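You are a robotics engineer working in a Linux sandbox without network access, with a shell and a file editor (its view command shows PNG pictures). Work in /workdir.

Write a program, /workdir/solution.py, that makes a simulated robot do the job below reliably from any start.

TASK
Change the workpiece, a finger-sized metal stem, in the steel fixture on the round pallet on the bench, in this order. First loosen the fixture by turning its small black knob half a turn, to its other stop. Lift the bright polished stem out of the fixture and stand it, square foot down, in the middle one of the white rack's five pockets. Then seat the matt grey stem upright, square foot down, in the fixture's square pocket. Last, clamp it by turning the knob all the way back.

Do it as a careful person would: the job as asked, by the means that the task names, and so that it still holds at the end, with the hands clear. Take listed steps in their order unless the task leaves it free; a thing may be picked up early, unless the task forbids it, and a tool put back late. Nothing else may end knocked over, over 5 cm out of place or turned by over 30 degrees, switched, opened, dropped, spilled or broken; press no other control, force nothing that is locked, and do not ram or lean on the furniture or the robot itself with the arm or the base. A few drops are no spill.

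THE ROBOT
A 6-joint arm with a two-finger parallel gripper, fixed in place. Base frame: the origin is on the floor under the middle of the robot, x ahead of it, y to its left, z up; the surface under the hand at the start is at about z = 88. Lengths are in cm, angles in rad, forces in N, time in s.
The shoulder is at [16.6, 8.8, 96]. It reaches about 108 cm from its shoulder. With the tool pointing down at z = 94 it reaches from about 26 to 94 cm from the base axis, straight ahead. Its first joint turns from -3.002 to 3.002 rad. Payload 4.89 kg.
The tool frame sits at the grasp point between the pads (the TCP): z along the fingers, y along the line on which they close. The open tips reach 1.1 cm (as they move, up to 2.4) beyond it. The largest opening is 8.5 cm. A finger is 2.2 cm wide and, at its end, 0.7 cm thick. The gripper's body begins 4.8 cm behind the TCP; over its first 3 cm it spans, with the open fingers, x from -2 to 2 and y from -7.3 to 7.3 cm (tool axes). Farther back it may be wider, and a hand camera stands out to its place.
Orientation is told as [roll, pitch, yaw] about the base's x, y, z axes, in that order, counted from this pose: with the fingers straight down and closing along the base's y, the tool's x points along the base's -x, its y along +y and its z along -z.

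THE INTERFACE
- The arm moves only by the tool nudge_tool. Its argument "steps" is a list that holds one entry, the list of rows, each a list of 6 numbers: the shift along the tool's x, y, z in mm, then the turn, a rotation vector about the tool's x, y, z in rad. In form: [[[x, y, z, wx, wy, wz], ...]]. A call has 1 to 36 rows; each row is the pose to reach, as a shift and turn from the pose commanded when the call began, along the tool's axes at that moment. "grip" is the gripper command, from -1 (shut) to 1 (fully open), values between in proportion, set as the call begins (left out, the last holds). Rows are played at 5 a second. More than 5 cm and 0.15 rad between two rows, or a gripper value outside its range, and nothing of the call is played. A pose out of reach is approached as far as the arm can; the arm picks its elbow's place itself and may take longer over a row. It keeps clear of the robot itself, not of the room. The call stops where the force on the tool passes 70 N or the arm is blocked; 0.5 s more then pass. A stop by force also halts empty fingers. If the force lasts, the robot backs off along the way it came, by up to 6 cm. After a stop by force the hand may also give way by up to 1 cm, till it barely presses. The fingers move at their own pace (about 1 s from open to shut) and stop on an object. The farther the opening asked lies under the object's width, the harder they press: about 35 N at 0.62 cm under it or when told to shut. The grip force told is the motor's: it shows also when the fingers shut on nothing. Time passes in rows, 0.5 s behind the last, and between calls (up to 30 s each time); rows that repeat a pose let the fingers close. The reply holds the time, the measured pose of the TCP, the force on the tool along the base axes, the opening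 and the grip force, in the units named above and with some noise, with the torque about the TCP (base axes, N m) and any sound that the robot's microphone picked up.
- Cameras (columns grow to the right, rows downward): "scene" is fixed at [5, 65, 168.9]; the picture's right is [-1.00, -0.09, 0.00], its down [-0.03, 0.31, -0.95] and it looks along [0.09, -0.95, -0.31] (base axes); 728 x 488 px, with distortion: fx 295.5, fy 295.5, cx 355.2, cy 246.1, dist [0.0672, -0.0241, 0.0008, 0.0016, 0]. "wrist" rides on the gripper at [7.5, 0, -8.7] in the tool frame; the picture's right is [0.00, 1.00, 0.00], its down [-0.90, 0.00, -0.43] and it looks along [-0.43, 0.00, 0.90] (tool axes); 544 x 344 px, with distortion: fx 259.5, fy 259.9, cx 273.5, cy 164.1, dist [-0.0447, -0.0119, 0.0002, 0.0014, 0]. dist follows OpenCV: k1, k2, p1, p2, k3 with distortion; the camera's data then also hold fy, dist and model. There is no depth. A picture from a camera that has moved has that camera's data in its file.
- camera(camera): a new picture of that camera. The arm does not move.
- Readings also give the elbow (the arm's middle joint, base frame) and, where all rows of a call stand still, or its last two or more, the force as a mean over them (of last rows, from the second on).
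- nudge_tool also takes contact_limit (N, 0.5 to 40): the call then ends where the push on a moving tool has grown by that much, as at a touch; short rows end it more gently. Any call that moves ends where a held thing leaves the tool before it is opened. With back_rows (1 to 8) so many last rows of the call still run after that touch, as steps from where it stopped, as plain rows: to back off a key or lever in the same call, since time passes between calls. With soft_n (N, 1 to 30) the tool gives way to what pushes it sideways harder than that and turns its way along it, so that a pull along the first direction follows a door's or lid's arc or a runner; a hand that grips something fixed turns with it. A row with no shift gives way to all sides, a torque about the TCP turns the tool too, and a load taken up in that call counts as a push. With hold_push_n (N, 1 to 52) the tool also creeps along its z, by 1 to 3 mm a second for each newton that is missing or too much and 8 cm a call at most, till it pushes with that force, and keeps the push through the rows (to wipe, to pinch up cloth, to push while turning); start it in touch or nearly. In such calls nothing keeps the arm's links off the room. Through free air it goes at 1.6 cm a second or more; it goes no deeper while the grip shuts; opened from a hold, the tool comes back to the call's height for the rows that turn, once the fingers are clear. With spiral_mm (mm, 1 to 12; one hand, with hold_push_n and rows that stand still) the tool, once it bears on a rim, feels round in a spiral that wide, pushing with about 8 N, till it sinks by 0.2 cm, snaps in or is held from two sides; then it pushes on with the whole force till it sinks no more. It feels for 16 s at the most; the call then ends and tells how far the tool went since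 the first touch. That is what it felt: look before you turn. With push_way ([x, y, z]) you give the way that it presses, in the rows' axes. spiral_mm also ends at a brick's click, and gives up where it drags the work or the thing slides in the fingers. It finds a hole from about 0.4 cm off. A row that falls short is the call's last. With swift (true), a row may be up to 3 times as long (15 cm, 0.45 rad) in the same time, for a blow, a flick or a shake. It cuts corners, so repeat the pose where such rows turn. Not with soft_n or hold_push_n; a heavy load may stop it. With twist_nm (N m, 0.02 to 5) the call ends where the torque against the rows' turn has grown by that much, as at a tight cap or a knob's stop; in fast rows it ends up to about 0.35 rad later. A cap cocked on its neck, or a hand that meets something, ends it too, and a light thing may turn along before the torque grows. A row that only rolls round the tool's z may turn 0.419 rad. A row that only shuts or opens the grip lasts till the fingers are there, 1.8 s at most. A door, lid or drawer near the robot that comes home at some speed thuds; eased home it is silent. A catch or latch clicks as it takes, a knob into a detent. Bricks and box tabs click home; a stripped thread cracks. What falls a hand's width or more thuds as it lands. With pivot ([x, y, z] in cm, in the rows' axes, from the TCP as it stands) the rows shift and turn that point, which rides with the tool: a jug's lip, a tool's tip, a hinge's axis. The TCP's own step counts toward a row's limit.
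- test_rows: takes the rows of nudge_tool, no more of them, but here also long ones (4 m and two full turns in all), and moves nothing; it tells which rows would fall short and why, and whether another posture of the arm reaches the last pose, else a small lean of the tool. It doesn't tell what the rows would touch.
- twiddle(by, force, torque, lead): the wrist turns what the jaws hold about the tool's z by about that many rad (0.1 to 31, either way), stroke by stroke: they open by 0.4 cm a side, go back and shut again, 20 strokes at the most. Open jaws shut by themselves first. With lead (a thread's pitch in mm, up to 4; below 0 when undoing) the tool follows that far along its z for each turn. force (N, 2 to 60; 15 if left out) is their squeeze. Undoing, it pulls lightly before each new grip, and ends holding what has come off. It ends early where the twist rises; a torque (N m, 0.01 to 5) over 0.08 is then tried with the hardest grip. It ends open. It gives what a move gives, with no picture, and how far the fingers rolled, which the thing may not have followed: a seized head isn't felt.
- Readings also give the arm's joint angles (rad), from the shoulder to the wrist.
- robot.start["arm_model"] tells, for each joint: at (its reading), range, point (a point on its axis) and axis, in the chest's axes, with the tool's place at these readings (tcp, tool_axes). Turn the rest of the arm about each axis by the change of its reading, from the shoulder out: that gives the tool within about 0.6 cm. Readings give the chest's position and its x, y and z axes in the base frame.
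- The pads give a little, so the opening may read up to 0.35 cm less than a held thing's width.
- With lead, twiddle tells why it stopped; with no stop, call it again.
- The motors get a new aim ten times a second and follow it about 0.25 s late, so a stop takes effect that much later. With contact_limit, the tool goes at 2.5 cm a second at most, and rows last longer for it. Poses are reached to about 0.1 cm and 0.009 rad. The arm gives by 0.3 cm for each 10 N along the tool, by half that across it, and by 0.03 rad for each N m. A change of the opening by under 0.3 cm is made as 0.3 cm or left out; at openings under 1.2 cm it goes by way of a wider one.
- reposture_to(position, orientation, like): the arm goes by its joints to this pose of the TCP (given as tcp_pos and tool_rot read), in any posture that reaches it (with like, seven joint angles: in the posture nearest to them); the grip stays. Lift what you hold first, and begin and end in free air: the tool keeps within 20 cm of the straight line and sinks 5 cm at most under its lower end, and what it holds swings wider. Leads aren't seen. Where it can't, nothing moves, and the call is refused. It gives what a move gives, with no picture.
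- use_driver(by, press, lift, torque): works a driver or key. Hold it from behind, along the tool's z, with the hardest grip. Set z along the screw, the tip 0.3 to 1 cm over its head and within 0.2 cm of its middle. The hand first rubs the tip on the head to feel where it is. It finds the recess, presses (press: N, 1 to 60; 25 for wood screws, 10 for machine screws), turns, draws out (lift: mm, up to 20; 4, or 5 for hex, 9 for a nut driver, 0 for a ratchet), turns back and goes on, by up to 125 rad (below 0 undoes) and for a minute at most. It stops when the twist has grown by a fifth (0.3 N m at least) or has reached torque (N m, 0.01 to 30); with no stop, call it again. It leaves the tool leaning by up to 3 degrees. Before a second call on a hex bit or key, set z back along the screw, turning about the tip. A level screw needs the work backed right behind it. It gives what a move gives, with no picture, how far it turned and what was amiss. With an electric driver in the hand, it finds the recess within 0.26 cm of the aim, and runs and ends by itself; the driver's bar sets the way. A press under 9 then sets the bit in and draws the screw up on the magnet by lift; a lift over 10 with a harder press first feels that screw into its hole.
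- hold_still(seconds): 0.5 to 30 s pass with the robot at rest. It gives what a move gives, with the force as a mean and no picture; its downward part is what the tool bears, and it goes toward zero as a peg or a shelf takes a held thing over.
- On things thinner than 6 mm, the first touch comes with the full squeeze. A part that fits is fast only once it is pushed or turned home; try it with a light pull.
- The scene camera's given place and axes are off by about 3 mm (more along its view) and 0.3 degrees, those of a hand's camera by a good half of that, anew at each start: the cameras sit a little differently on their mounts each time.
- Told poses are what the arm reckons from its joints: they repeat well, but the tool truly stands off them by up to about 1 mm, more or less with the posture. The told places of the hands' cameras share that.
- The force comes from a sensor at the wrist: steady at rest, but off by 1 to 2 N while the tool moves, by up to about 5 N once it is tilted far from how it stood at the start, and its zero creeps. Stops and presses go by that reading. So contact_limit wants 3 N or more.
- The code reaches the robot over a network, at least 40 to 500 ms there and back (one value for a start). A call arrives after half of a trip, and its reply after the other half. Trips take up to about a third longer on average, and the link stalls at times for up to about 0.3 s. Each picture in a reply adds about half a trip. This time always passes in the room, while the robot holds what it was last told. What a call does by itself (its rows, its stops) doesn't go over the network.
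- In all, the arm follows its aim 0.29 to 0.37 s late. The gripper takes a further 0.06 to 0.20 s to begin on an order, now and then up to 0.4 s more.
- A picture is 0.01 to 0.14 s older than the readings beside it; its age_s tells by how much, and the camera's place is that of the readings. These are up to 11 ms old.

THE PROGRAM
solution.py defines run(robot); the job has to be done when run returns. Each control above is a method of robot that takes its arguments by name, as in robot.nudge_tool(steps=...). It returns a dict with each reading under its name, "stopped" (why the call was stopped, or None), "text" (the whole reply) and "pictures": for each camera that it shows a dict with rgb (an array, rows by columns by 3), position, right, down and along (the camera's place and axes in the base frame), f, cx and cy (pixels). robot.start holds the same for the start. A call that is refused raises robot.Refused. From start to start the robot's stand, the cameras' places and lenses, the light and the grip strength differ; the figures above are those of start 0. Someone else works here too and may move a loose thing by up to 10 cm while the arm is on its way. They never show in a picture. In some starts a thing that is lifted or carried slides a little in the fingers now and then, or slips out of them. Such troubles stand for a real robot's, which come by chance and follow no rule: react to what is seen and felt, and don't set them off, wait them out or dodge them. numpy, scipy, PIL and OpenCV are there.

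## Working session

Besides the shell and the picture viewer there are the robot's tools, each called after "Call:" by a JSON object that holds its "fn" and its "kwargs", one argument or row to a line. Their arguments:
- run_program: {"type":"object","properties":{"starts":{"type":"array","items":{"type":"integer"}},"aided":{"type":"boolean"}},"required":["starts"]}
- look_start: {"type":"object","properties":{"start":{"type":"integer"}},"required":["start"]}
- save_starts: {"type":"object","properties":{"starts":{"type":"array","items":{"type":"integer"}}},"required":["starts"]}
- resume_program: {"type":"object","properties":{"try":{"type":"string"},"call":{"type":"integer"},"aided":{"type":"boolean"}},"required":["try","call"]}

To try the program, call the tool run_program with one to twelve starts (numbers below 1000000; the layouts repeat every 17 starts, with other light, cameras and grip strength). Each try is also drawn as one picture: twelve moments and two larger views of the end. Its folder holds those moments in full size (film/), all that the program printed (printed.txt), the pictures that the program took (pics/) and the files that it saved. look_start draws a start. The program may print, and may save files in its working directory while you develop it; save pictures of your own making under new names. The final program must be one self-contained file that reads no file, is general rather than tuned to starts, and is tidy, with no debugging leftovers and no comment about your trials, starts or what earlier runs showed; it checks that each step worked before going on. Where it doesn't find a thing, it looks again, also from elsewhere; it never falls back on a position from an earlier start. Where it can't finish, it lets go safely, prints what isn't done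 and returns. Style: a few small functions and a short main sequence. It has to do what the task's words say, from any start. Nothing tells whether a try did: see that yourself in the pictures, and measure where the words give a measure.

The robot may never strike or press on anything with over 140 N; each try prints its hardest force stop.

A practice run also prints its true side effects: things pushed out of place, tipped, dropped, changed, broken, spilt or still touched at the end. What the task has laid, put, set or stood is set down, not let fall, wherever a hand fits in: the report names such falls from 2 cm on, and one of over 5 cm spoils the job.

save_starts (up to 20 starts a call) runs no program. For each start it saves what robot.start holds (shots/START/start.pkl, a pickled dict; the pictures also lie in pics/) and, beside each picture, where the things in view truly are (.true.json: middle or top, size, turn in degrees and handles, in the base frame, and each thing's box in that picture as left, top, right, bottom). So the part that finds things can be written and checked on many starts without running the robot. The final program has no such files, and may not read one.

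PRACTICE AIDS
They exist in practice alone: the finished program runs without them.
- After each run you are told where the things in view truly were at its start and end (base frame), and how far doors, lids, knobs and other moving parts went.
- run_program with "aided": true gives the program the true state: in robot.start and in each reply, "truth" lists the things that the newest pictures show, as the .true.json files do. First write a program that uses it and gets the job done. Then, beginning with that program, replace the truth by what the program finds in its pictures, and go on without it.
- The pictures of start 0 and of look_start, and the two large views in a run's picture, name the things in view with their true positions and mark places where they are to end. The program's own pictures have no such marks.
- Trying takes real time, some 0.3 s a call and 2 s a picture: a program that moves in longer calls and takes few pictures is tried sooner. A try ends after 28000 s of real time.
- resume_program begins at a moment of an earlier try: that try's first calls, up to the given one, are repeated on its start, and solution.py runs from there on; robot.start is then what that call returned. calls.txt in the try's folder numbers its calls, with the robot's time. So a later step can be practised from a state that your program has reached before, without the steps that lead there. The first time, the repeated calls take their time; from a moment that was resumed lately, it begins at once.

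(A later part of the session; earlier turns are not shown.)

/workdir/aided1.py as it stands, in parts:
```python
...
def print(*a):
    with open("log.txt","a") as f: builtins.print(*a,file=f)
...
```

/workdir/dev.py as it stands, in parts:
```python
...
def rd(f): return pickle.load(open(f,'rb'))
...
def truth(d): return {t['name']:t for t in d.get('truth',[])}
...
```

View /workdir/runs/011_start3/film.png

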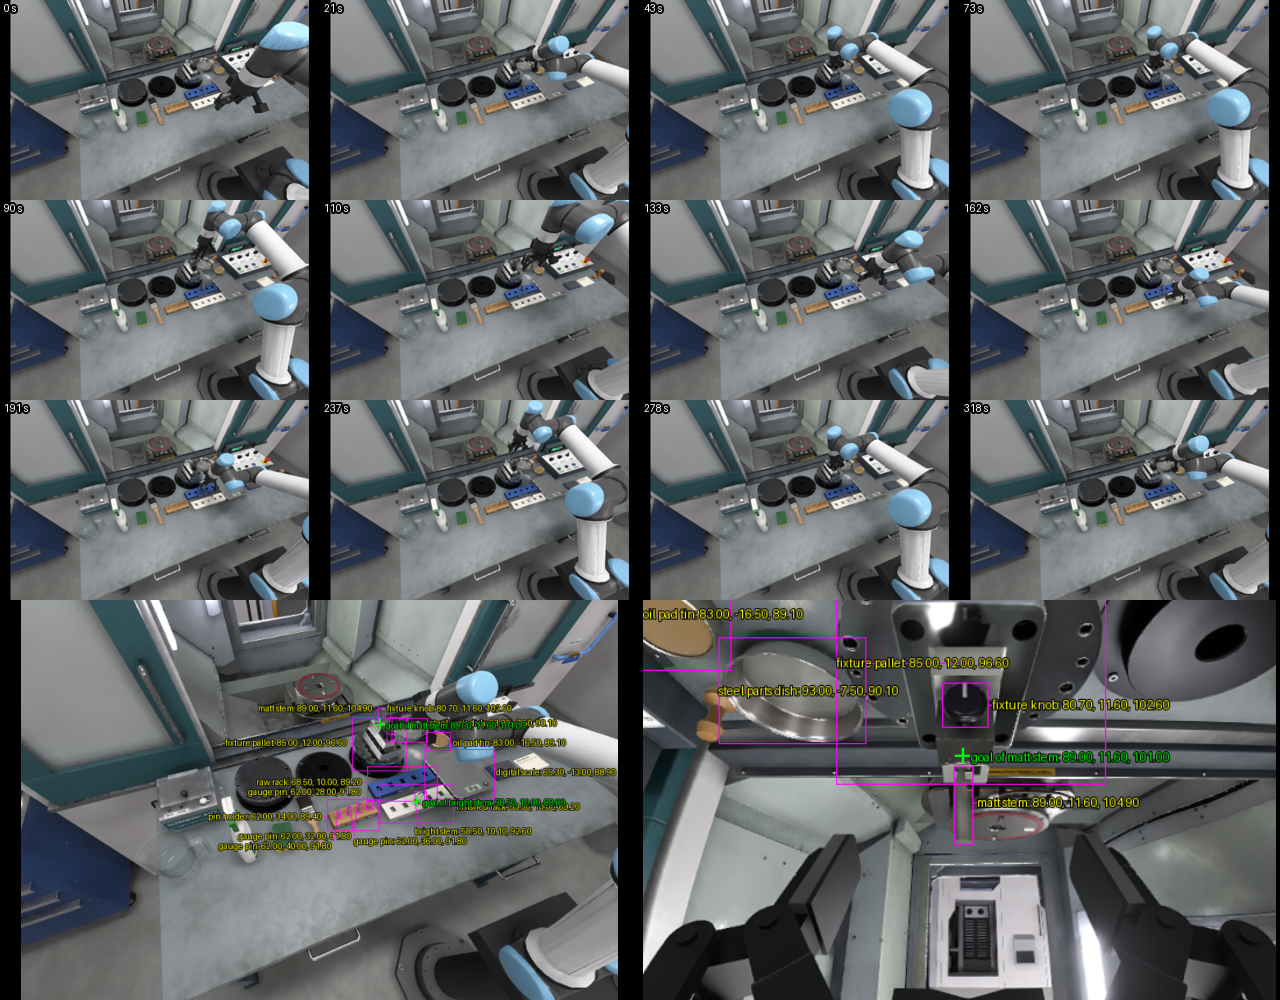

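```bash
cd /workdir; cat core.py; ls runs
```

```text
"""Changes the workpiece: loosens the fixture, racks the bright stem, seats the matt stem and clamps it.

Things are found by fitting their edges to the wrist camera's pictures.
Lengths are in cm, and poses are 4 x 4 matrices in the base frame.
"""
from collections import namedtuple

import cv2
import numpy as np
from scipy.optimize import differential_evolution
from scipy.spatial.transform import Rotation

X, Y, Z = np.eye(3)
BENCH = 88.0
CLEAR = BENCH + 25  # at this height the hand and a held stem pass over everything on the bench
LOOKOUTS = [(x, y, BENCH + 36) for y in (0, 20, -20) for x in (60, 75, 48)]


class Failed(Exception):
    """A step could not be done."""


# ---------------------------------------------------------------- geometry

def pose(shift=(0, 0, 0), turn=(0, 0, 0)):
    """The pose, or poses, with this shift and rotation vector."""
    shift, turn = np.broadcast_arrays(np.asarray(shift, float), np.asarray(turn, float))
    result = np.zeros(shift.shape[:-1] + (4, 4))
    result[..., :3, :3] = Rotation.from_rotvec(turn.copy()).as_matrix()
    result[..., :3, 3] = shift
    result[..., 3, 3] = 1
    return result


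def turn_of(frame):
    return Rotation.from_matrix(frame[..., :3, :3]).as_rotvec()


def placed(frame, points):
    """Points given in a frame, or in each of many frames, in the base frame."""
    return np.asarray(points) @ frame[..., :3, :3].swapaxes(-1, -2) + frame[..., None, :3, 3]


def distance(a, b):
    return np.linalg.norm(a[:3, 3] - b[:3, 3])


def rectangle(x0, x1, y0, y1, z=0):
    return [(x0, y0, z), (x1, y0, z), (x1, y1, z), (x0, y1, z), (x0, y0, z)]


def ring(centre, u, v, count=12):
    angles = np.linspace(0, 2 * np.pi, count + 1)[:, None]
    return centre + np.cos(angles) * u + np.sin(angles) * v


def outline(*lines, step):
    """Cuts polylines into short pieces, each given by its two ends."""
    pieces = []
    for line in lines:
        for a, b in zip(line[:-1], line[1:]):
            ends = np.linspace(a, b, 1 + max(1, round(np.linalg.norm(np.subtract(a, b)) / step)))
            pieces += zip(ends[:-1], ends[1:])
    return np.array(pieces)


DOWN = pose(turn=np.pi * Y)
FLIP = pose(turn=np.pi * Z)


# ---------------------------------------------------------------- shapes of things

# The fully open finger pads, in the tool's frame.
PADS = outline(*[line for s in (-1, 1) for line in (
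    [(0.85, s * y, z) for y, z in ((4.57, 1.07), (4.57, -2.45), (5.1, -2.45), (5.1, 1.07), (4.57, 1.07))],
    [(0.85, s * 4.26, 1.07), (-1.1, s * 4.26, 1.07), (-1.1, s * 4.26, -2.0)])], step=0.15)

# A holder's frame lies in the mouth of its middle pocket; its other pockets are along y.
Holder = namedtuple("Holder", "name edges height depth pockets colour least_fit")
RACK_POCKETS = (0, -5, 5, -10, 10)
RACK_EDGES = np.concatenate([
    outline(rectangle(-3.25, 3.25, -13, 13), step=0.8),
    outline(*[rectangle(-1.05, 1.05, y - 0.85, y + 0.85) for y in RACK_POCKETS], step=0.35)])
KNOB = np.array([-8.62, 0, 0.38])
FIXTURE_EDGES = np.concatenate([
    outline(*[ring((x, y, -3.67), 0.72 * X, 0.72 * Y) for x in (-10.45, 1.18) for y in (-3.22, 3.57)],
            *[ring((-4.5, y, 2.1), 0.25 * X, 0.25 * Y, 8) for y in (-1.02, 1.07)],
            ring(KNOB, 1.34 * Y, 1.34 * Z, 20), rectangle(-0.37, 1.29, 0.93, 1.47),
            rectangle(-2.5, 3.3, -1.87, 2.2)[:4], rectangle(-2.5, 0.97, -0.82, 0.8)[:4], step=0.3),
    outline([(-3.65, -1.8, 1.98), (-3.65, 1.8, 1.98)], [(-7.02, -1.8, 1.9), (-7.02, 1.8, 1.9)],
            [(-9.2, -1.89, -1.13), (-7.3, -1.89, -1.13)], [(-9.2, 2.58, -2.64), (-3, 2.58, -2.64)],
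            [(-9.74, -1.8, -0.88), (-9.74, 1.8, -0.88)], rectangle(1, -12.06, -4.22, 4.58, -3.7)[:4], step=0.6)])
FIXTURE = Holder("fixture", FIXTURE_EDGES, 14.2, 1.2, (0,), lambda r, b: r >= 0, 0.25)
WHITE_RACK = Holder("white rack", RACK_EDGES, 2.4, 1.6, RACK_POCKETS, lambda r, b: b < 1.25 * r, 0.45)
BLUE_RACK = Holder("blue rack", RACK_EDGES, 2.4, 1.6, RACK_POCKETS, lambda r, b: b > 1.35 * r + 10, 0.4)

# A stem's frame lies in the underside of its foot, which is two boxes. Shaft sections: x, y, z and half sizes.
FOOT = np.array([[(-0.89, -0.7, 0), (0.89, 0.7, 0.45)], [(-0.44, -0.67, 0.45), (0.44, 0.46, 1.2)]])
SHAFT = np.array([(-0.03, -0.27, 1.9, 0.44, 0.32), (-0.19, -0.31, 2.7, 0.62, 0.5), (-0.35, -0.26, 3.7, 0.79, 0.62),
                  (-0.29, -0.17, 4.7, 0.89, 0.68), (-0.14, -0.11, 5.7, 0.83, 0.7), (0.12, -0.04, 6.7, 0.71, 0.69),
                  (0.3, 0, 7.72, 0.64, 0.65)])
ROUNDED = np.sign(ring(0, X, Y, 28)) * np.abs(ring(0, X, Y, 28)) ** 0.74
SECTIONS = SHAFT[:, None, :3] + ROUNDED * np.pad(SHAFT[:, None, 3:], ((0, 0), (0, 0), (0, 1)))
STEM_TOP = outline(SECTIONS[-1], step=0.08)


def box_lines(corners, eye):
    """The edges of a box that face the eye."""
    facing = np.array([eye < corners[0], eye > corners[1]])
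    for b, c in ((0, 1), (1, 2), (2, 0)):
        for i, j in np.ndindex(2, 2):
            if facing[i, b] or facing[j, c]:
                line = corners.copy()
                line[:, [b, c]] = corners[i, b], corners[j, c]
                yield line


def stem_edges(view, stem, sections=len(SHAFT)):
    """A stem's foot, top face and the sides of its lowest sections, as the camera sees them."""
    eye = (np.linalg.inv(stem) @ view.camera)[:3, 3]
    across = np.einsum("hkd,hd->hk", SECTIONS, np.cross(Z, SHAFT[:, :3] - eye))
    sides = [SECTIONS[np.arange(sections), pick(across[:sections], 1)] for pick in (np.argmin, np.argmax)]
    return np.concatenate([outline(*box_lines(FOOT[0], eye), *box_lines(FOOT[1], eye), *sides, step=0.16), STEM_TOP])


# ---------------------------------------------------------------- seeing

def edge_map(rgb):
    """Edge strength relative to the surroundings (0 to 1), as a vector at twice the edge normal's angle."""
    gx, gy = (cv2.Sobel(rgb, cv2.CV_32F, *order) for order in ((1, 0), (0, 1)))
    vector = np.dstack([(gx * gx - gy * gy).sum(2), (2 * gx * gy).sum(2)])
    power = np.linalg.norm(vector, axis=2)
    peak = cv2.GaussianBlur(cv2.dilate(power, np.ones((7, 7))), (0, 0), 1.5)
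    return vector / (peak + 6 * np.median(power) + 1)[..., None]


class View:
    """A picture with its camera, and its edges at twice the picture's size."""

    def __init__(self, picture, mount):
        self.rgb = cv2.GaussianBlur(picture["rgb"].astype(np.float32), (0, 0), 0.6)
        self.edges = edge_map(cv2.resize(self.rgb, None, fx=2, fy=2, interpolation=cv2.INTER_CUBIC))
        self.lens = np.float32([picture["f"], picture["fy"], picture["cx"], picture["cy"], *picture["dist"][:4]])
        told = np.transpose([picture[key] for key in ("right", "down", "along", "position")])
        self.camera = np.vstack([told, (0, 0, 0, 1)]) @ mount

    def pixels(self, frame, points):
        fx, fy, cx, cy, k1, k2, p1, p2 = self.lens
        local = placed(np.linalg.inv(self.camera) @ frame, points).astype(np.float32)
        x, y = (np.clip(local[..., i] / np.maximum(local[..., 2], 1), -1.3, 1.3) for i in (0, 1))
        r2 = x * x + y * y
        scale = 1 + r2 * (k1 + r2 * k2) + 2 * (p1 * y + p2 * x)
        return np.atleast_2d(fx * (x * scale + p2 * r2) + cx, fy * (y * scale + p1 * r2) + cy)

    def colours(self, frame, points):
        return cv2.remap(self.rgb, *self.pixels(frame, points), cv2.INTER_LINEAR)

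    def support(self, frames, model, edges=None):
        """How well the model lies on the edges (0 to 1), for each of the frames."""
        (u0, v0), (u1, v1) = (self.pixels(frames, model[:, end]) for end in (0, 1))
        found = cv2.remap(self.edges if edges is None else edges, u0 + u1 + 0.5, v0 + v1 + 0.5, cv2.INTER_LINEAR)
        du, dv = u1 - u0, v1 - v0
        along = (found[..., 0] * (dv * dv - du * du) - found[..., 1] * 2 * du * dv) / (du * du + dv * dv + 1e-6)
        return np.maximum(along, 0).mean(1)

    def level_grid(self, height):
        """Points at this height, evenly spread over the picture."""
        fx, fy, cx, cy = self.lens[:4]
        v, u = np.mgrid[:self.rgb.shape[0]:4, :self.rgb.shape[1]:4].reshape(2, -1)
        rays = np.c_[(u - cx) / fx, (v - cy) / fy, np.ones(len(u))] @ self.camera[:3, :3].T
        rays = rays[rays[:, 2] < -0.3]
        return self.camera[:3, 3] + rays * (height - self.camera[2, 3]) / rays[:, 2:]


def fit(view, model, guess, spread, edges=None, effort=30):
    """The model's best support and its pose there, within the spread (shifts, then turns) of the guess."""
    free = np.diag(spread)[np.nonzero(spread)]
    middle = model.mean((0, 1))

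    def frames(steps):
        change = steps.T @ free
        return guess @ pose(middle + change[..., :3], change[..., 3:]) @ pose(-middle)

    best = differential_evolution(
        lambda steps: 0.005 * (steps ** 2).sum(0) - view.support(frames(steps), model, edges), [(-1, 1)] * len(free),
        strategy="randtobest1bin", popsize=effort, maxiter=150, tol=0.002, recombination=0.9, seed=0, polish=False,
        vectorized=True, updating="deferred")
    return -best.fun, frames(best.x)


def best_of(fits, least):
    """The pose of the best of these fits, or None if that is too poor."""
    score, frame = max(fits, key=lambda found: found[0], default=(0, None))
    return frame if score > least else None


def likely_places(view, holder):
    """Up to five rough poses in the picture at which the holder's colour and edges match."""
    spots = view.level_grid(BENCH + holder.height)
    patches = [(x, y, 0) for x in (-2, 0, 2) for y in (-2.5, 2.5)]
    red, _, blue = np.median(view.colours(pose(spots), patches), 1).T
    spots = spots[holder.colour(red, blue)]
    if len(spots):
        blurred = cv2.GaussianBlur(view.edges, (0, 0), 3.5)
        turns = np.linspace(-0.5, 0.5, 21)
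        scores = np.array([view.support(pose(spots, turn * Z), holder.edges[::3], blurred) for turn in turns])
        for _ in range(5):
            turn, spot = np.unravel_index(scores.argmax(), scores.shape)
            yield pose(spots[spot], turns[turn] * Z)
            scores[:, np.linalg.norm(spots - spots[spot], axis=1) < 2] = 0


def search(view, holder, *expected):
    """The holder's pose, where it is expected or anywhere else in the picture, or None."""
    return best_of([fit(view, holder.edges, guess, (0.9, 0.9, 0.9, 0, 0, 0.08))
                    for guess in (*expected, *likely_places(view, holder))], holder.least_fit)


def standing_stem(view, holder, frame, pockets):
    """The pose of a stem that stands on the floor of one of these pockets, or None."""
    guesses = [frame @ pose((0, y, -holder.depth)) @ flip for y in pockets for flip in (pose(), FLIP)]
    return best_of([fit(view, stem_edges(view, guess), guess, (0.25, 0.25, 0.1, 0, 0, 0.1), effort=15)
                    for guess in guesses], 0.23)


def mark_angle(view, fixture):
    """The angle of the knob's white mark, anticlockwise from straight down."""
    face = np.mgrid[-1.1:1.11:0.04, -1.1:1.11:0.04].reshape(2, -1).T
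    face = face[np.hypot(*face.T) < 1.1]
    grey = view.colours(fixture @ pose(KNOB), np.insert(face, 0, -0.47, axis=1))[0].min(1)
    weight = np.maximum(grey - (np.median(grey) + grey.max()) / 2, 1e-6)
    along = np.linalg.eigh(np.cov(face.T, aweights=weight))[1][:, 1]
    return np.arctan2(*-along * np.sign(weight @ face @ along))


# ---------------------------------------------------------------- moving

class Hand:
    """The gripper with its camera; `held` is the pose of a held stem in the tool's frame."""

    def __init__(self, robot):
        self.robot, self.reply, self.mount, self.held = robot, robot.start, pose(), None

    @property
    def tool(self):
        return pose(self.reply["tcp_pos"], Rotation.from_euler("xyz", self.reply["tool_rot"]).as_rotvec()) @ DOWN

    @property
    def stem(self):
        return self.tool @ self.held

    def look(self):
        return View(self.robot.camera(camera="wrist")["pictures"]["wrist"], self.mount)

    def play(self, poses, width=None, **limits):
        """Goes through the poses; tells whether nothing stopped it."""
        steps = np.linalg.inv(self.tool) @ poses
        rows = np.c_[10 * steps[:, :3, 3], turn_of(steps)]
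        grip = {} if width is None else {"grip": width / 4.25 - 1}
        self.reply = self.robot.nudge_tool(steps=[rows.tolist()], **grip, **limits)
        if self.held is not None and self.reply["gripper_width"] < 0.7:
            self.held = None
            raise Failed("the stem slipped out of the fingers")
        return not self.reply["stopped"]

    def grip(self, width):
        self.play([self.tool] * 3, width)
        return self.reply["gripper_width"]

    def move(self, goal, step=3.0, **options):
        start = self.tool
        shift, turn = goal[:3, 3] - start[:3, 3], turn_of(goal @ np.linalg.inv(start))
        count = min(34, int(max(np.linalg.norm(shift) / step, np.linalg.norm(turn) / 0.12)) + 1)
        share = np.minimum(np.arange(1, count + 2) / count, 1)[:, None]
        return self.play(pose(start[:3, 3] + share * shift, share * turn) @ pose(-start[:3, 3]) @ start, **options)

    def bring(self, stem, step=0.5):
        """Moves the held stem to this pose, unless it touches something."""
        return self.move(stem @ np.linalg.inv(self.held), step, contact_limit=3.5)

    def rise(self):
        if self.tool[2, 3] < CLEAR - 0.5:
            self.move(pose((CLEAR - self.tool[2, 3]) * Z) @ self.tool, 2)

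    def travel(self, goal, width=None):
        """Goes up, across and carefully down to the goal."""
        self.rise()
        self.move(pose(max(CLEAR - goal[2, 3], 0) * Z) @ goal, width=width)
        if goal[2, 3] < CLEAR and not self.move(goal, 1, contact_limit=6):
            raise Failed("something is in the hand's way")


def calibrate(hand):
    """Corrects the camera's told place by where it sees the open fingers."""
    views = []
    for place in LOOKOUTS[:2]:
        hand.travel(pose(place) @ DOWN, width=8.5)
        views.append(hand.look())
    view, edges = views[-1], np.mean([view.edges for view in views], 0)
    seen = best_of([fit(view, PADS, hand.tool, (0.6, 0.6, 1, 0, 0, 0.01), edges, effort=50)], 0.4)
    if seen is not None:
        hand.mount = np.linalg.inv(view.camera) @ hand.tool @ np.linalg.inv(seen) @ view.camera


def survey(hand, holder):
    """Looks over the bench from one place after another until it sees the holder."""
    for place in sorted(LOOKOUTS, key=lambda place: distance(pose(place), hand.tool)):
        hand.travel(pose(place) @ DOWN)
        frame = search(hand.look(), holder)
        if frame is not None:
            return frame
    raise Failed(f"the {holder.name} is nowhere to be seen")


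def approach(hand, holder, frame, station, width=None):
    """Takes the tool to a station, given in the holder's frame, and follows the holder if it has been moved."""
    for _ in range(4):
        hand.travel(frame @ station, width)
        view = hand.look()
        found = search(view, holder, frame)
        if found is not None and distance(found, frame) < 1:
            return view, found
        frame = survey(hand, holder) if found is None else found
    raise Failed(f"the {holder.name} is not where it was seen")


# ---------------------------------------------------------------- the knob

def read_knob(hand, fixture):
    view, fixture = approach(hand, FIXTURE, fixture, pose(KNOB + (-3, 0, 4.5), -0.7 * Y) @ DOWN, width=8.5)
    return fixture, mark_angle(view, fixture)


def stroke_knob(hand, fixture, angle):
    """Turns the knob anticlockwise by the angle, in strokes from above; the last is light and slips at the stop."""
    def swung(turns):
        return fixture @ pose(KNOB, np.multiply.outer(turns, -X)) @ pose(1.9 * Z) @ DOWN

    strokes = int(abs(angle) / 0.7) + 1
    arc = np.r_[np.linspace(-0.5, 0.5, 11), 0.5] * angle / strokes
    hand.travel(swung(0), width=3.5)
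    hand.play(swung(np.minimum(arc[5:] / arc[-1], 1) * arc[0]))
    for left in reversed(range(strokes)):
        if not 2.3 < hand.grip(2.1 if left else 2.4) < 3:
            raise Failed("the fingers missed the knob")
        turned = hand.play(swung(arc), twist_nm=0.6)
        hand.grip(3.5)
        if not (turned and left):
            break
        hand.play(swung(-arc))
    hand.move(swung(0))


def turn_knob(hand, fixture, goal, way):
    """Turns the knob, the given way round, until its mark is at the goal."""
    for rounds_left in (3, 2, 1, 0):
        fixture, angle = read_knob(hand, fixture)
        left = (way * (goal - angle) + np.pi / 2) % (2 * np.pi) - np.pi / 2
        if left < 0.04:
            return fixture
        if rounds_left:
            stroke_knob(hand, fixture, way * (left + 0.15))
    raise Failed(f"the knob is {np.degrees(left):.0f} degrees short of its stop")


# ---------------------------------------------------------------- the stems

def facing(stem):
    """The half turn, or none, that makes a stem's x point away from the robot."""
    return FLIP if stem[0, 0] < 0 else pose()


def grip_pose(stem):
    """The tool's pose with the pads flat on the shaft's slanted sides, leaning so that the camera sees the foot."""
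    return stem @ pose((-0.1, -0.5, 0), -0.065 * X) @ pose(5.8 * Z) @ facing(stem) @ pose(turn=-0.26 * Y) @ DOWN


def over_pocket(holder, y=0):
    return pose((0, y, 11.8 - holder.depth), -0.26 * Y) @ DOWN


def pick(hand, holder, frame):
    """Lifts the stem out of the holder."""
    pocket = 0
    for _ in range(4):
        view, frame = approach(hand, holder, frame, over_pocket(holder, pocket), width=3.5)
        stem = standing_stem(view, holder, frame, holder.pockets)
        if stem is None:
            pocket = -2 if pocket > 0 else 2
            continue
        pocket, seen_from = (np.linalg.inv(frame) @ stem)[1, 3], pocket
        if abs(pocket - seen_from) > 3:
            continue
        hand.move(pose(3 * Z) @ grip_pose(stem), 1, contact_limit=4)
        if hand.move(grip_pose(stem), 0.5, contact_limit=4) and 1.0 < hand.grip(0) < 1.7:
            hand.held = np.linalg.inv(hand.tool) @ stem
            if hand.move(pose(3 * Z) @ hand.tool, 0.4, contact_limit=10):
                return frame
            hand.held = None
        hand.grip(3.5)
    raise Failed(f"no stem could be taken from the {holder.name}")


def measure_held(hand, frame):
    """Finds how the stem sits in the fingers, from pictures with different backgrounds."""
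    views = []
    for y in (2.5, -2.5, 0):
        hand.bring(frame @ pose((-1, y, 4.5)) @ facing(hand.stem), 1)
        views.append(hand.look())
    view, edges = views[-1], np.mean([view.edges for view in views], 0)
    guess = hand.stem @ pose(-0.7 * Z)
    stem = best_of([fit(view, stem_edges(view, guess, 3), guess, (1.3, 0.35, 1.8, 0.08, 0.25, 0.25), edges, 80)], 0.25)
    if stem is not None:
        hand.held = np.linalg.inv(hand.tool) @ stem
    return stem is not None


def sits_still(hand, view):
    """Whether the stem's top is still where it was measured in the fingers."""
    score, stem = fit(view, STEM_TOP, hand.stem, (0, 0.2, 1.5, 0, 0, 0))
    return score > 0.2 and distance(stem, hand.stem) < 0.07


def insert(hand, holder, frame):
    """Lowers the measured stem into the middle pocket; tells whether it stands on the floor."""
    for offset in ((0, 0), (0, 0), (0, 0.1), (0, -0.1), (0.15, 0), (-0.15, 0)):
        hand.bring(frame @ pose((*offset, 1.0)) @ facing(hand.stem))
        view = hand.look()
        frame = best_of([fit(view, holder.edges, frame, (0.6, 0.6, 0.3, 0, 0, 0.05))], holder.least_fit)
        if frame is None or not sits_still(hand, view):
            return False
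        mouth = frame @ pose((*offset, 0)) @ facing(hand.stem)
        hand.bring(mouth @ pose(0.5 * Z), 0.2)
        hand.bring(mouth @ pose(-(holder.depth + 0.5) * Z), 0.1)
        view = hand.look()
        height = hand.stem[2, 3] - frame[2, 3]
        still = sits_still(hand, view)
        if still and height < 0.4 - holder.depth:
            return True
        if still and abs(height) < 0.5:
            # The foot rests on the rim, which tells how far along its line of sight it really is.
            sight = hand.stem[:3, 3] - view.camera[:3, 3]
            hand.held = np.linalg.inv(hand.tool) @ pose(-height * sight / sight[2]) @ hand.stem
        hand.move(pose((1.2 - min(height, 0)) * Z) @ hand.tool, 0.4)
        if not still:
            break
    return False


def seat(hand, holder, frame):
    """Stands the held stem in the holder's middle pocket and lets go."""
    for _ in range(5):
        _, frame = approach(hand, holder, frame, pose(6 * Z) @ facing(hand.stem) @ np.linalg.inv(hand.held))
        if measure_held(hand, frame) and insert(hand, holder, frame):
            hand.held = None
            hand.grip(3.5)
            view, frame = approach(hand, holder, frame, over_pocket(holder))
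            if standing_stem(view, holder, frame, [0]) is None:
                raise Failed(f"the stem does not stand in the {holder.name}")
            return frame
    raise Failed(f"the stem does not go into the {holder.name}")


def run(robot):
    hand = Hand(robot)
    to_do = ["loosen the fixture", "stand the bright stem in the white rack", "seat the matt stem", "clamp the fixture"]
    try:
        calibrate(hand)
        fixture, clamped = read_knob(hand, survey(hand, FIXTURE))
        fixture = turn_knob(hand, fixture, clamped + np.pi, way=1)
        to_do.pop(0)
        white = survey(hand, WHITE_RACK)
        pick(hand, FIXTURE, fixture)
        seat(hand, WHITE_RACK, white)
        to_do.pop(0)
        pick(hand, BLUE_RACK, survey(hand, BLUE_RACK))
        seat(hand, FIXTURE, fixture)
        to_do.pop(0)
        turn_knob(hand, fixture, clamped, way=-1)
        print("Done: the workpiece is changed.")
    except (Failed, robot.Refused) as trouble:
        print(f"Stopped, since {trouble}. Not done: {'; '.join(to_do)}.")
    hand.rise()
002_start1
003_start1
004_start2
005_start2
006_start2
006_start3
006_start4
006_start5
007_start2
007_start3
007_start4
008_start0
008_start1
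008_start10
008_start11
008_start2
008_start3
008_start4
008_start5
008_start6
008_start7
008_start8
008_start9
009_start5
010_start3
010_start6
011_start3
```

```bash
cd /workdir; cat debug.py; cat dev.py; cat lg.sh; ls runs/011_start3 runs/011_start3/* | head -120
```

```text
# ======== development logging ========
import pickle as _pk, sys as _sys
np.set_printoptions(precision=2, suppress=True, linewidth=200)
def _log(*a):
    with open("log.txt", "a") as f: print(*a, file=f)
def _vec(T): return None if T is None else np.r_[T[:3, 3], np.degrees(turn_of(T @ facing(T)))]
def _who():
    f=_sys._getframe(2); n=[]
    while f and f.f_code.co_name!="run":
        if f.f_code.co_name[0] not in "_<": n.append(f.f_code.co_name)
        f=f.f_back
    return "/".join(n[::-1])
_n=[0]; _calls=[0]
_play=Hand.play
def _p(self, poses, width=None, **k):
    _calls[0]+=1
    try: return _play(self, poses, width, **k)
    finally:
        l=self.reply
        _log("c",_calls[0],"t",l["t"],_who(),len(poses),width,k,"->",l["tcp_pos"],l["tool_rot"],"err",self.tool[:3,3]-poses[-1][:3,3],"F",l["wrist_force"],"M",l["moment"],"w",l["gripper_width"],l["grasp_force"],l["stopped"] or "", *[x for x in l["text"].split("\n") if "sound" in x.lower() or "hear" in x.lower()])
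Hand.play=_p
def _l(self):
    _calls[0]+=1
    r=self.robot.camera(camera="wrist"); _n[0]+=1
    _pk.dump({**self.reply, **r, "mount": self.mount, "held": self.held, "who": _who()}, open(f"v{_n[0]:02d}.pkl", "wb"))
    _log("LOOK",_n[0],"c",_calls[0],_who(),*[f"| {t['name']} {t['centre']} {t.get('yaw','')} {t.get('tilt','')} {t.get('now','')}" for t in r.get("truth",[]) if t["name"] in ("bright stem","matt stem","fixture knob")])
    return View(r["pictures"]["wrist"], self.mount)
Hand.look=_l
_best=best_of
def best_of(fits, least):
    r=_best(fits, least); _log("  FIT",_who(),np.sort([f[0] for f in fits])[::-1][:3],"least",least,_vec(r),"" if r is None else "flip%d"%(r[0,0]<0)); return r
_still=sits_still
def sits_still(hand, view):
    score, stem = fit(view, STEM_TOP, hand.stem, (0, 0.2, 1.5, 0, 0, 0)); r=_still(hand, view)
    _log("  STILL",r,round(score,2),stem[:3,3]-hand.stem[:3,3],"foot",_vec(hand.stem)); return r
_mark=mark_angle
def mark_angle(view, fixture):
    r=_mark(view, fixture); _log("  MARK",round(np.degrees(r),1)); return r
from core import *
import pickle,glob,os
np.set_printoptions(precision=2,suppress=True,linewidth=170)
def rd(f): return pickle.load(open(f,'rb'))
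def toolof(d): return pose(d['tcp_pos'],Rotation.from_euler('xyz',d['tool_rot']).as_rotvec())@DOWN
def truth(d): return {t['name']:t for t in d.get('truth',[])}
def vec(T): return np.r_[T[:3,3],np.degrees(turn_of(T@facing(T)))]
def V(f): d=rd(f); return View(d['pictures']['wrist'],d['mount'])
MOUNT=pickle.load(open('tmp/mounts.pkl','rb'))
def vw(s,n): return View(rd(f'runs/008_start{s}/{n}.pkl')['pictures']['wrist'],MOUNT[s])
def y0of(s): return truth(rd(f'runs/008_start{s}/o.pkl'))['raw rack']['centre'][1]
def each(v,T,m,edges=None): return np.array([v.support(T[None],m[i:i+1],edges)[0] for i in range(len(m))])
def draw(v,items,box=None,k=4,label='',S=None,edges=None):
    if box is None:
        uv=np.concatenate([np.concatenate(v.pixels(T,m.reshape(-1,3))).T for T,m in items]); box=(*np.maximum(uv.min(0)-12,0).astype(int),*np.minimum(uv.max(0)+12,[544,344]).astype(int))
    x0,y0,x1,y1=box
    if S: k=min(S[0]/(x1-x0),S[1]/(y1-y0))
    im=cv2.resize(v.rgb[y0:y1,x0:x1,::-1].clip(0,255).astype('uint8'),None,fx=k,fy=k,interpolation=cv2.INTER_CUBIC)
    for T,m in items:
        u,w=v.pixels(T,m.mean(1)); s=each(v,T,m,edges)
        for a,b,c in zip(u[0],w[0],s): cv2.circle(im,(int(((a-x0+.5)*k-.5)*8),int(((b-y0+.5)*k-.5)*8)),10,(0,255,0) if c>0.4 else (0,0,255),-1,cv2.LINE_AA,3)
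    if S: im=cv2.copyMakeBorder(im,0,max(0,S[1]-im.shape[0]),0,max(0,S[0]-im.shape[1]),0)[:S[1],:S[0]]
    cv2.putText(im,label,(4,14),0,0.5,(0,255,255),1); return im
def sheet(ims,cols,out='tmp/a.png'):
    ims=list(ims)
    while len(ims)%cols: ims.append(ims[0]*0)
    cv2.imwrite(out,np.vstack([np.hstack(ims[i:i+cols]) for i in range(0,len(ims),cols)]))
#!/bin/bash
sed -e 's/approach\///g; s/travel\///g; s/\/move//; s/None {}//; s/None //; s/contact_limit/cl/; s/fixture knob \[[^]]*\]/knob/' $1/log.txt
runs/011_start3/calls.txt
runs/011_start3/film.png
runs/011_start3/log.txt
runs/011_start3/printed.txt
runs/011_start3/solution.py
runs/011_start3/v01.pkl
runs/011_start3/v02.pkl
runs/011_start3/v03.pkl
runs/011_start3/v04.pkl
runs/011_start3/v05.pkl
runs/011_start3/v06.pkl
runs/011_start3/v07.pkl
runs/011_start3/v08.pkl
runs/011_start3/v09.pkl
runs/011_start3/v10.pkl
runs/011_start3/v11.pkl
runs/011_start3/v12.pkl
runs/011_start3/v13.pkl
runs/011_start3/v14.pkl
runs/011_start3/v15.pkl
runs/011_start3/v16.pkl
runs/011_start3/v17.pkl
runs/011_start3/v18.pkl
runs/011_start3/v19.pkl
runs/011_start3/v20.pkl
runs/011_start3/v21.pkl
runs/011_start3/v22.pkl
runs/011_start3/v23.pkl
runs/011_start3/v24.pkl
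runs/011_start3/v25.pkl
runs/011_start3/v26.pkl
runs/011_start3/v27.pkl
runs/011_start3/v28.pkl
runs/011_start3/v29.pkl
runs/011_start3/v30.pkl

runs/011_start3:
calls.txt
film
film.png
log.txt
pics
printed.txt
solution.py
v01.pkl
v02.pkl
v03.pkl
v04.pkl
v05.pkl
v06.pkl
v07.pkl
v08.pkl
v09.pkl
v10.pkl
v11.pkl
v12.pkl
v13.pkl
v14.pkl
v15.pkl
v16.pkl
v17.pkl
v18.pkl
v19.pkl
v20.pkl
v21.pkl
v22.pkl
v23.pkl
v24.pkl
v25.pkl
v26.pkl
v27.pkl
v28.pkl
v29.pkl
v30.pkl

runs/011_start3/film:
00_0s.png
01_21s.png
02_43s.png
03_73s.png
04_90s.png
05_110s.png
06_133s.png
07_162s.png
08_191s.png
09_237s.png
10_278s.png
11_318s.png

runs/011_start3/pics:
000_scene.json
000_scene.png
000_wrist.json
000_wrist.png
002_wrist.json
002_wrist.png
005_wrist.json
005_wrist.png
007_wrist.json
007_wrist.png
011_wrist.json
011_wrist.png
016_wrist.json
016_wrist.png
055_wrist.json
055_wrist.png
059_wrist.json
059_wrist.png
061_wrist.json
061_wrist.png
064_wrist.json
064_wrist.png
068_wrist.json
068_wrist.png
078_wrist.json
078_wrist.png
081_wrist.json
081_wrist.png
083_wrist.json
083_wrist.png
```

```bash
cd /workdir; cat > tmp/j.py <<'E'
from dev import *
for f in sorted(glob.glob('runs/011_start3/v*.pkl')):
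    d=rd(f); t=truth(d)
    print(f[-7:], d['who'], {k:(t[k].get('now'), t[k]['centre']) for k in t if 'jaw' in k or 'knob' in k})
d=rd('runs/011_start3/v30.pkl')
for t in d['truth']: print(t)
E
PYTHONPATH=. python tmp/j.py; ./lg.sh runs/011_start3 | tail -32
```

```text
  MARK -180.0
c 114 t 250.1 turn_knob/stroke_knob/rise 4  -> [77.45, 11.6, 113.02] [0.01, -0.698, -0.007] err [0.   0.02 0.02] F [0.8, -0.1, 1.4] M [0.07, 0.22, 0.02] w 8.51 0.0 
c 115 t 252.3 turn_knob/stroke_knob 7 3.5 {} -> [80.32, 11.59, 113.04] [-0.009, -0.004, 0.0] err [-0.03  0.01  0.04] F [-0.2, -0.1, 0.4] M [0.0, -0.02, -0.01] w 3.47 0.2 
c 116 t 256.7 turn_knob/stroke_knob 10 {'cl': 6} -> [80.32, 11.64, 104.46] [0.002, 0.007, 0.007] err [-0.03  0.06 -0.03] F [-0.3, -0.3, 0.8] M [0.03, -0.04, 0.01] w 3.47 0.0 
c 117 t 258.8 turn_knob/stroke_knob 7  -> [80.37, 12.18, 104.39] [-0.328, -0.001, 0.002] err [ 0.02 -0.01 -0.  ] F [-0.5, -0.7, 0.5] M [0.09, -0.05, 0.05] w 3.47 0.0 
c 118 t 260.6 turn_knob/stroke_knob/grip 3 2.1 {} -> [80.37, 12.18, 104.38] [-0.328, -0.001, 0.002] err [ 0.    0.   -0.01] F [-0.4, -0.7, 0.6] M [0.16, -0.03, 0.03] w 2.68 31.8 
c 119 t 263.8 turn_knob/stroke_knob 12 {'twist_nm': 0.6} -> [80.37, 10.96, 104.38] [0.328, -0.005, 0.005] err [ 0.02 -0.   -0.01] F [0.1, -1.4, 0.5] M [-0.09, -0.04, 0.01] w 2.68 31.7 
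c 120 t 265.4 turn_knob/stroke_knob/grip 3 3.5 {} -> [80.37, 10.96, 104.38] [0.328, -0.005, 0.005] err [0. 0. 0.] F [0.5, 0.1, 0.5] M [-0.02, 0.07, 0.03] w 3.53 0.0 
c 121 t 268.5 turn_knob/stroke_knob 12  -> [80.31, 12.17, 104.42] [-0.324, -0.002, -0.003] err [-0.04 -0.02  0.03] F [-0.8, -1.4, 0.8] M [0.19, -0.1, 0.04] w 3.53 0.0 
c 122 t 270.5 turn_knob/stroke_knob/grip 3 2.1 {} -> [80.31, 12.17, 104.42] [-0.326, 0.0, -0.003] err [0. 0. 0.] F [-0.8, -1.3, 0.6] M [0.18, -0.09, 0.05] w 2.68 31.7 
c 123 t 273.7 turn_knob/stroke_knob 12 {'twist_nm': 0.6} -> [80.32, 10.93, 104.43] [0.331, 0.004, 0.01] err [-0.03 -0.03  0.04] F [0.3, -1.6, 2.5] M [-0.21, 0.08, 0.07] w 2.68 31.8 
c 124 t 275.3 turn_knob/stroke_knob/grip 3 3.5 {} -> [80.36, 11.04, 104.41] [0.331, 0.004, 0.01] err [ 0.04  0.11 -0.02] F [0.5, 0.4, 0.9] M [-0.09, 0.08, 0.04] w 3.53 0.0 
c 125 t 278.4 turn_knob/stroke_knob 12  -> [80.32, 12.13, 104.39] [-0.328, 0.0, 0.0] err [-0.03 -0.06 -0.  ] F [-0.7, -0.9, 0.3] M [0.12, -0.11, 0.04] w 3.53 0.1 
c 126 t 280.2 turn_knob/stroke_knob/grip 3 2.1 {} -> [80.32, 12.16, 104.38] [-0.326, 0.0, 0.0] err [ 0.    0.03 -0.01] F [-0.6, -0.6, 0.3] M [0.16, -0.08, 0.03] w 2.68 31.5 
c 127 t 283.4 turn_knob/stroke_knob 12 {'twist_nm': 0.6} -> [80.34, 10.98, 104.39] [0.323, -0.003, 0.004] err [-0.01  0.02 -0.  ] F [-0.6, 0.4, 0.9] M [-0.1, 0.03, 0.2] w 2.68 31.9 
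c 128 t 285.0 turn_knob/stroke_knob/grip 3 3.5 {} -> [80.34, 10.98, 104.39] [0.323, -0.003, 0.004] err [0. 0. 0.] F [0.3, -0.1, 0.8] M [-0.01, 0.05, 0.02] w 3.53 0.0 
c 129 t 288.1 turn_knob/stroke_knob 12  -> [80.35, 12.17, 104.39] [-0.326, 0.003, 0.0] err [-0.   -0.02 -0.  ] F [-0.7, -0.9, -0.1] M [0.09, -0.1, 0.03] w 3.53 0.0 
c 130 t 289.9 turn_knob/stroke_knob/grip 3 2.1 {} -> [80.35, 12.18, 104.39] [-0.326, 0.003, 0.0] err [0.   0.01 0.  ] F [-0.8, -0.8, 0.0] M [0.05, -0.11, 0.04] w 2.68 32.1 
c 131 t 293.2 turn_knob/stroke_knob 12 {'twist_nm': 0.6} -> [80.37, 10.98, 104.39] [0.323, -0.002, 0.005] err [ 0.02  0.02 -0.  ] F [-3.3, -0.2, 0.7] M [-0.12, 0.16, 0.33] w 2.68 31.6 
c 132 t 295.2 turn_knob/stroke_knob/grip 3 3.5 {} -> [80.37, 10.99, 104.39] [0.323, -0.002, 0.005] err [0.   0.01 0.  ] F [0.8, 0.2, 0.6] M [-0.04, 0.14, 0.05] w 3.53 0.1 
c 133 t 298.4 turn_knob/stroke_knob 12  -> [80.44, 12.17, 104.45] [-0.323, 0.0, 0.0] err [ 0.09 -0.02  0.06] F [-0.5, -0.7, 0.9] M [0.11, -0.06, 0.03] w 3.53 0.1 
c 134 t 300.1 turn_knob/stroke_knob/grip 3 2.4 {} -> [80.44, 12.19, 104.45] [-0.323, 0.0, 0.0] err [0.   0.02 0.  ] F [-0.5, -0.7, 0.6] M [0.1, -0.07, 0.01] w 2.68 15.6 
c 135 t 303.3 turn_knob/stroke_knob 12 {'twist_nm': 0.6} -> [80.39, 10.97, 104.35] [0.321, -0.003, 0.0] err [ 0.04  0.01 -0.04] F [4.8, 2.6, 0.6] M [-0.27, 0.06, -0.01] w 2.68 16.0 
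c 136 t 305.3 turn_knob/stroke_knob/grip 3 3.5 {} -> [80.39, 10.98, 104.35] [0.321, -0.003, 0.0] err [0.   0.01 0.  ] F [0.7, 0.6, 0.6] M [-0.11, 0.12, 0.02] w 3.56 0.1 
c 137 t 306.9 turn_knob/stroke_knob 4  -> [80.26, 11.55, 104.52] [0.005, 0.002, 0.0] err [-0.09 -0.03  0.03] F [-0.3, -0.7, 0.9] M [0.09, -0.04, 0.01] w 3.56 0.2 
c 138 t 308.9 turn_knob/read_knob/rise 6  -> [80.25, 11.57, 113.0] [0.005, 0.002, 0.0] err [-0.01  0.02  0.  ] F [0.5, -0.6, 0.1] M [0.06, 0.08, 0.0] w 3.56 0.0 
c 139 t 311.1 turn_knob/read_knob 7 8.5 {} -> [77.41, 11.51, 112.99] [0.0, -0.695, 0.012] err [ 0.06 -0.06 -0.01] F [1.5, 0.4, 1.6] M [0.02, 0.31, -0.02] w 8.51 0.1 
c 140 t 314.4 turn_knob/read_knob 7 {'cl': 6} -> [77.32, 11.53, 107.1] [-0.004, -0.701, 0.005] err [-0.03 -0.04  0.01] F [0.9, 0.5, 1.8] M [0.0, 0.27, -0.04] w 8.51 0.0 
LOOK 30 c 141 turn_knob/read_knob/approach | knob   0.0 | bright stem [58.5, 10.1, 92.6] 92.0 0  | matt stem [89.0, 11.6, 104.9] -90.0 0 
  FIT turn_knob/read_knob/search [0.33 0.15 0.15] least 0.25 [ 89.01  11.6  102.22   0.     0.     0.14] flip0
  MARK 0.3
c 142 t 318.2 rise 4  -> [77.33, 11.54, 113.0] [-0.004, -0.701, 0.005] err [0.01 0.01 0.  ] F [1.0, 0.0, 1.4] M [0.06, 0.23, 0.0] w 8.51 0.1 Traceback (most recent call last):
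  File "/workdir/tmp/j.py", line 1, in <module>
    from dev import *
  File "/workdir/dev.py", line 1, in <module>
    from core import *
  File "/workdir/core.py", line 8, in <module>
    import cv2
ModuleNotFoundError: No module named 'cv2'
```

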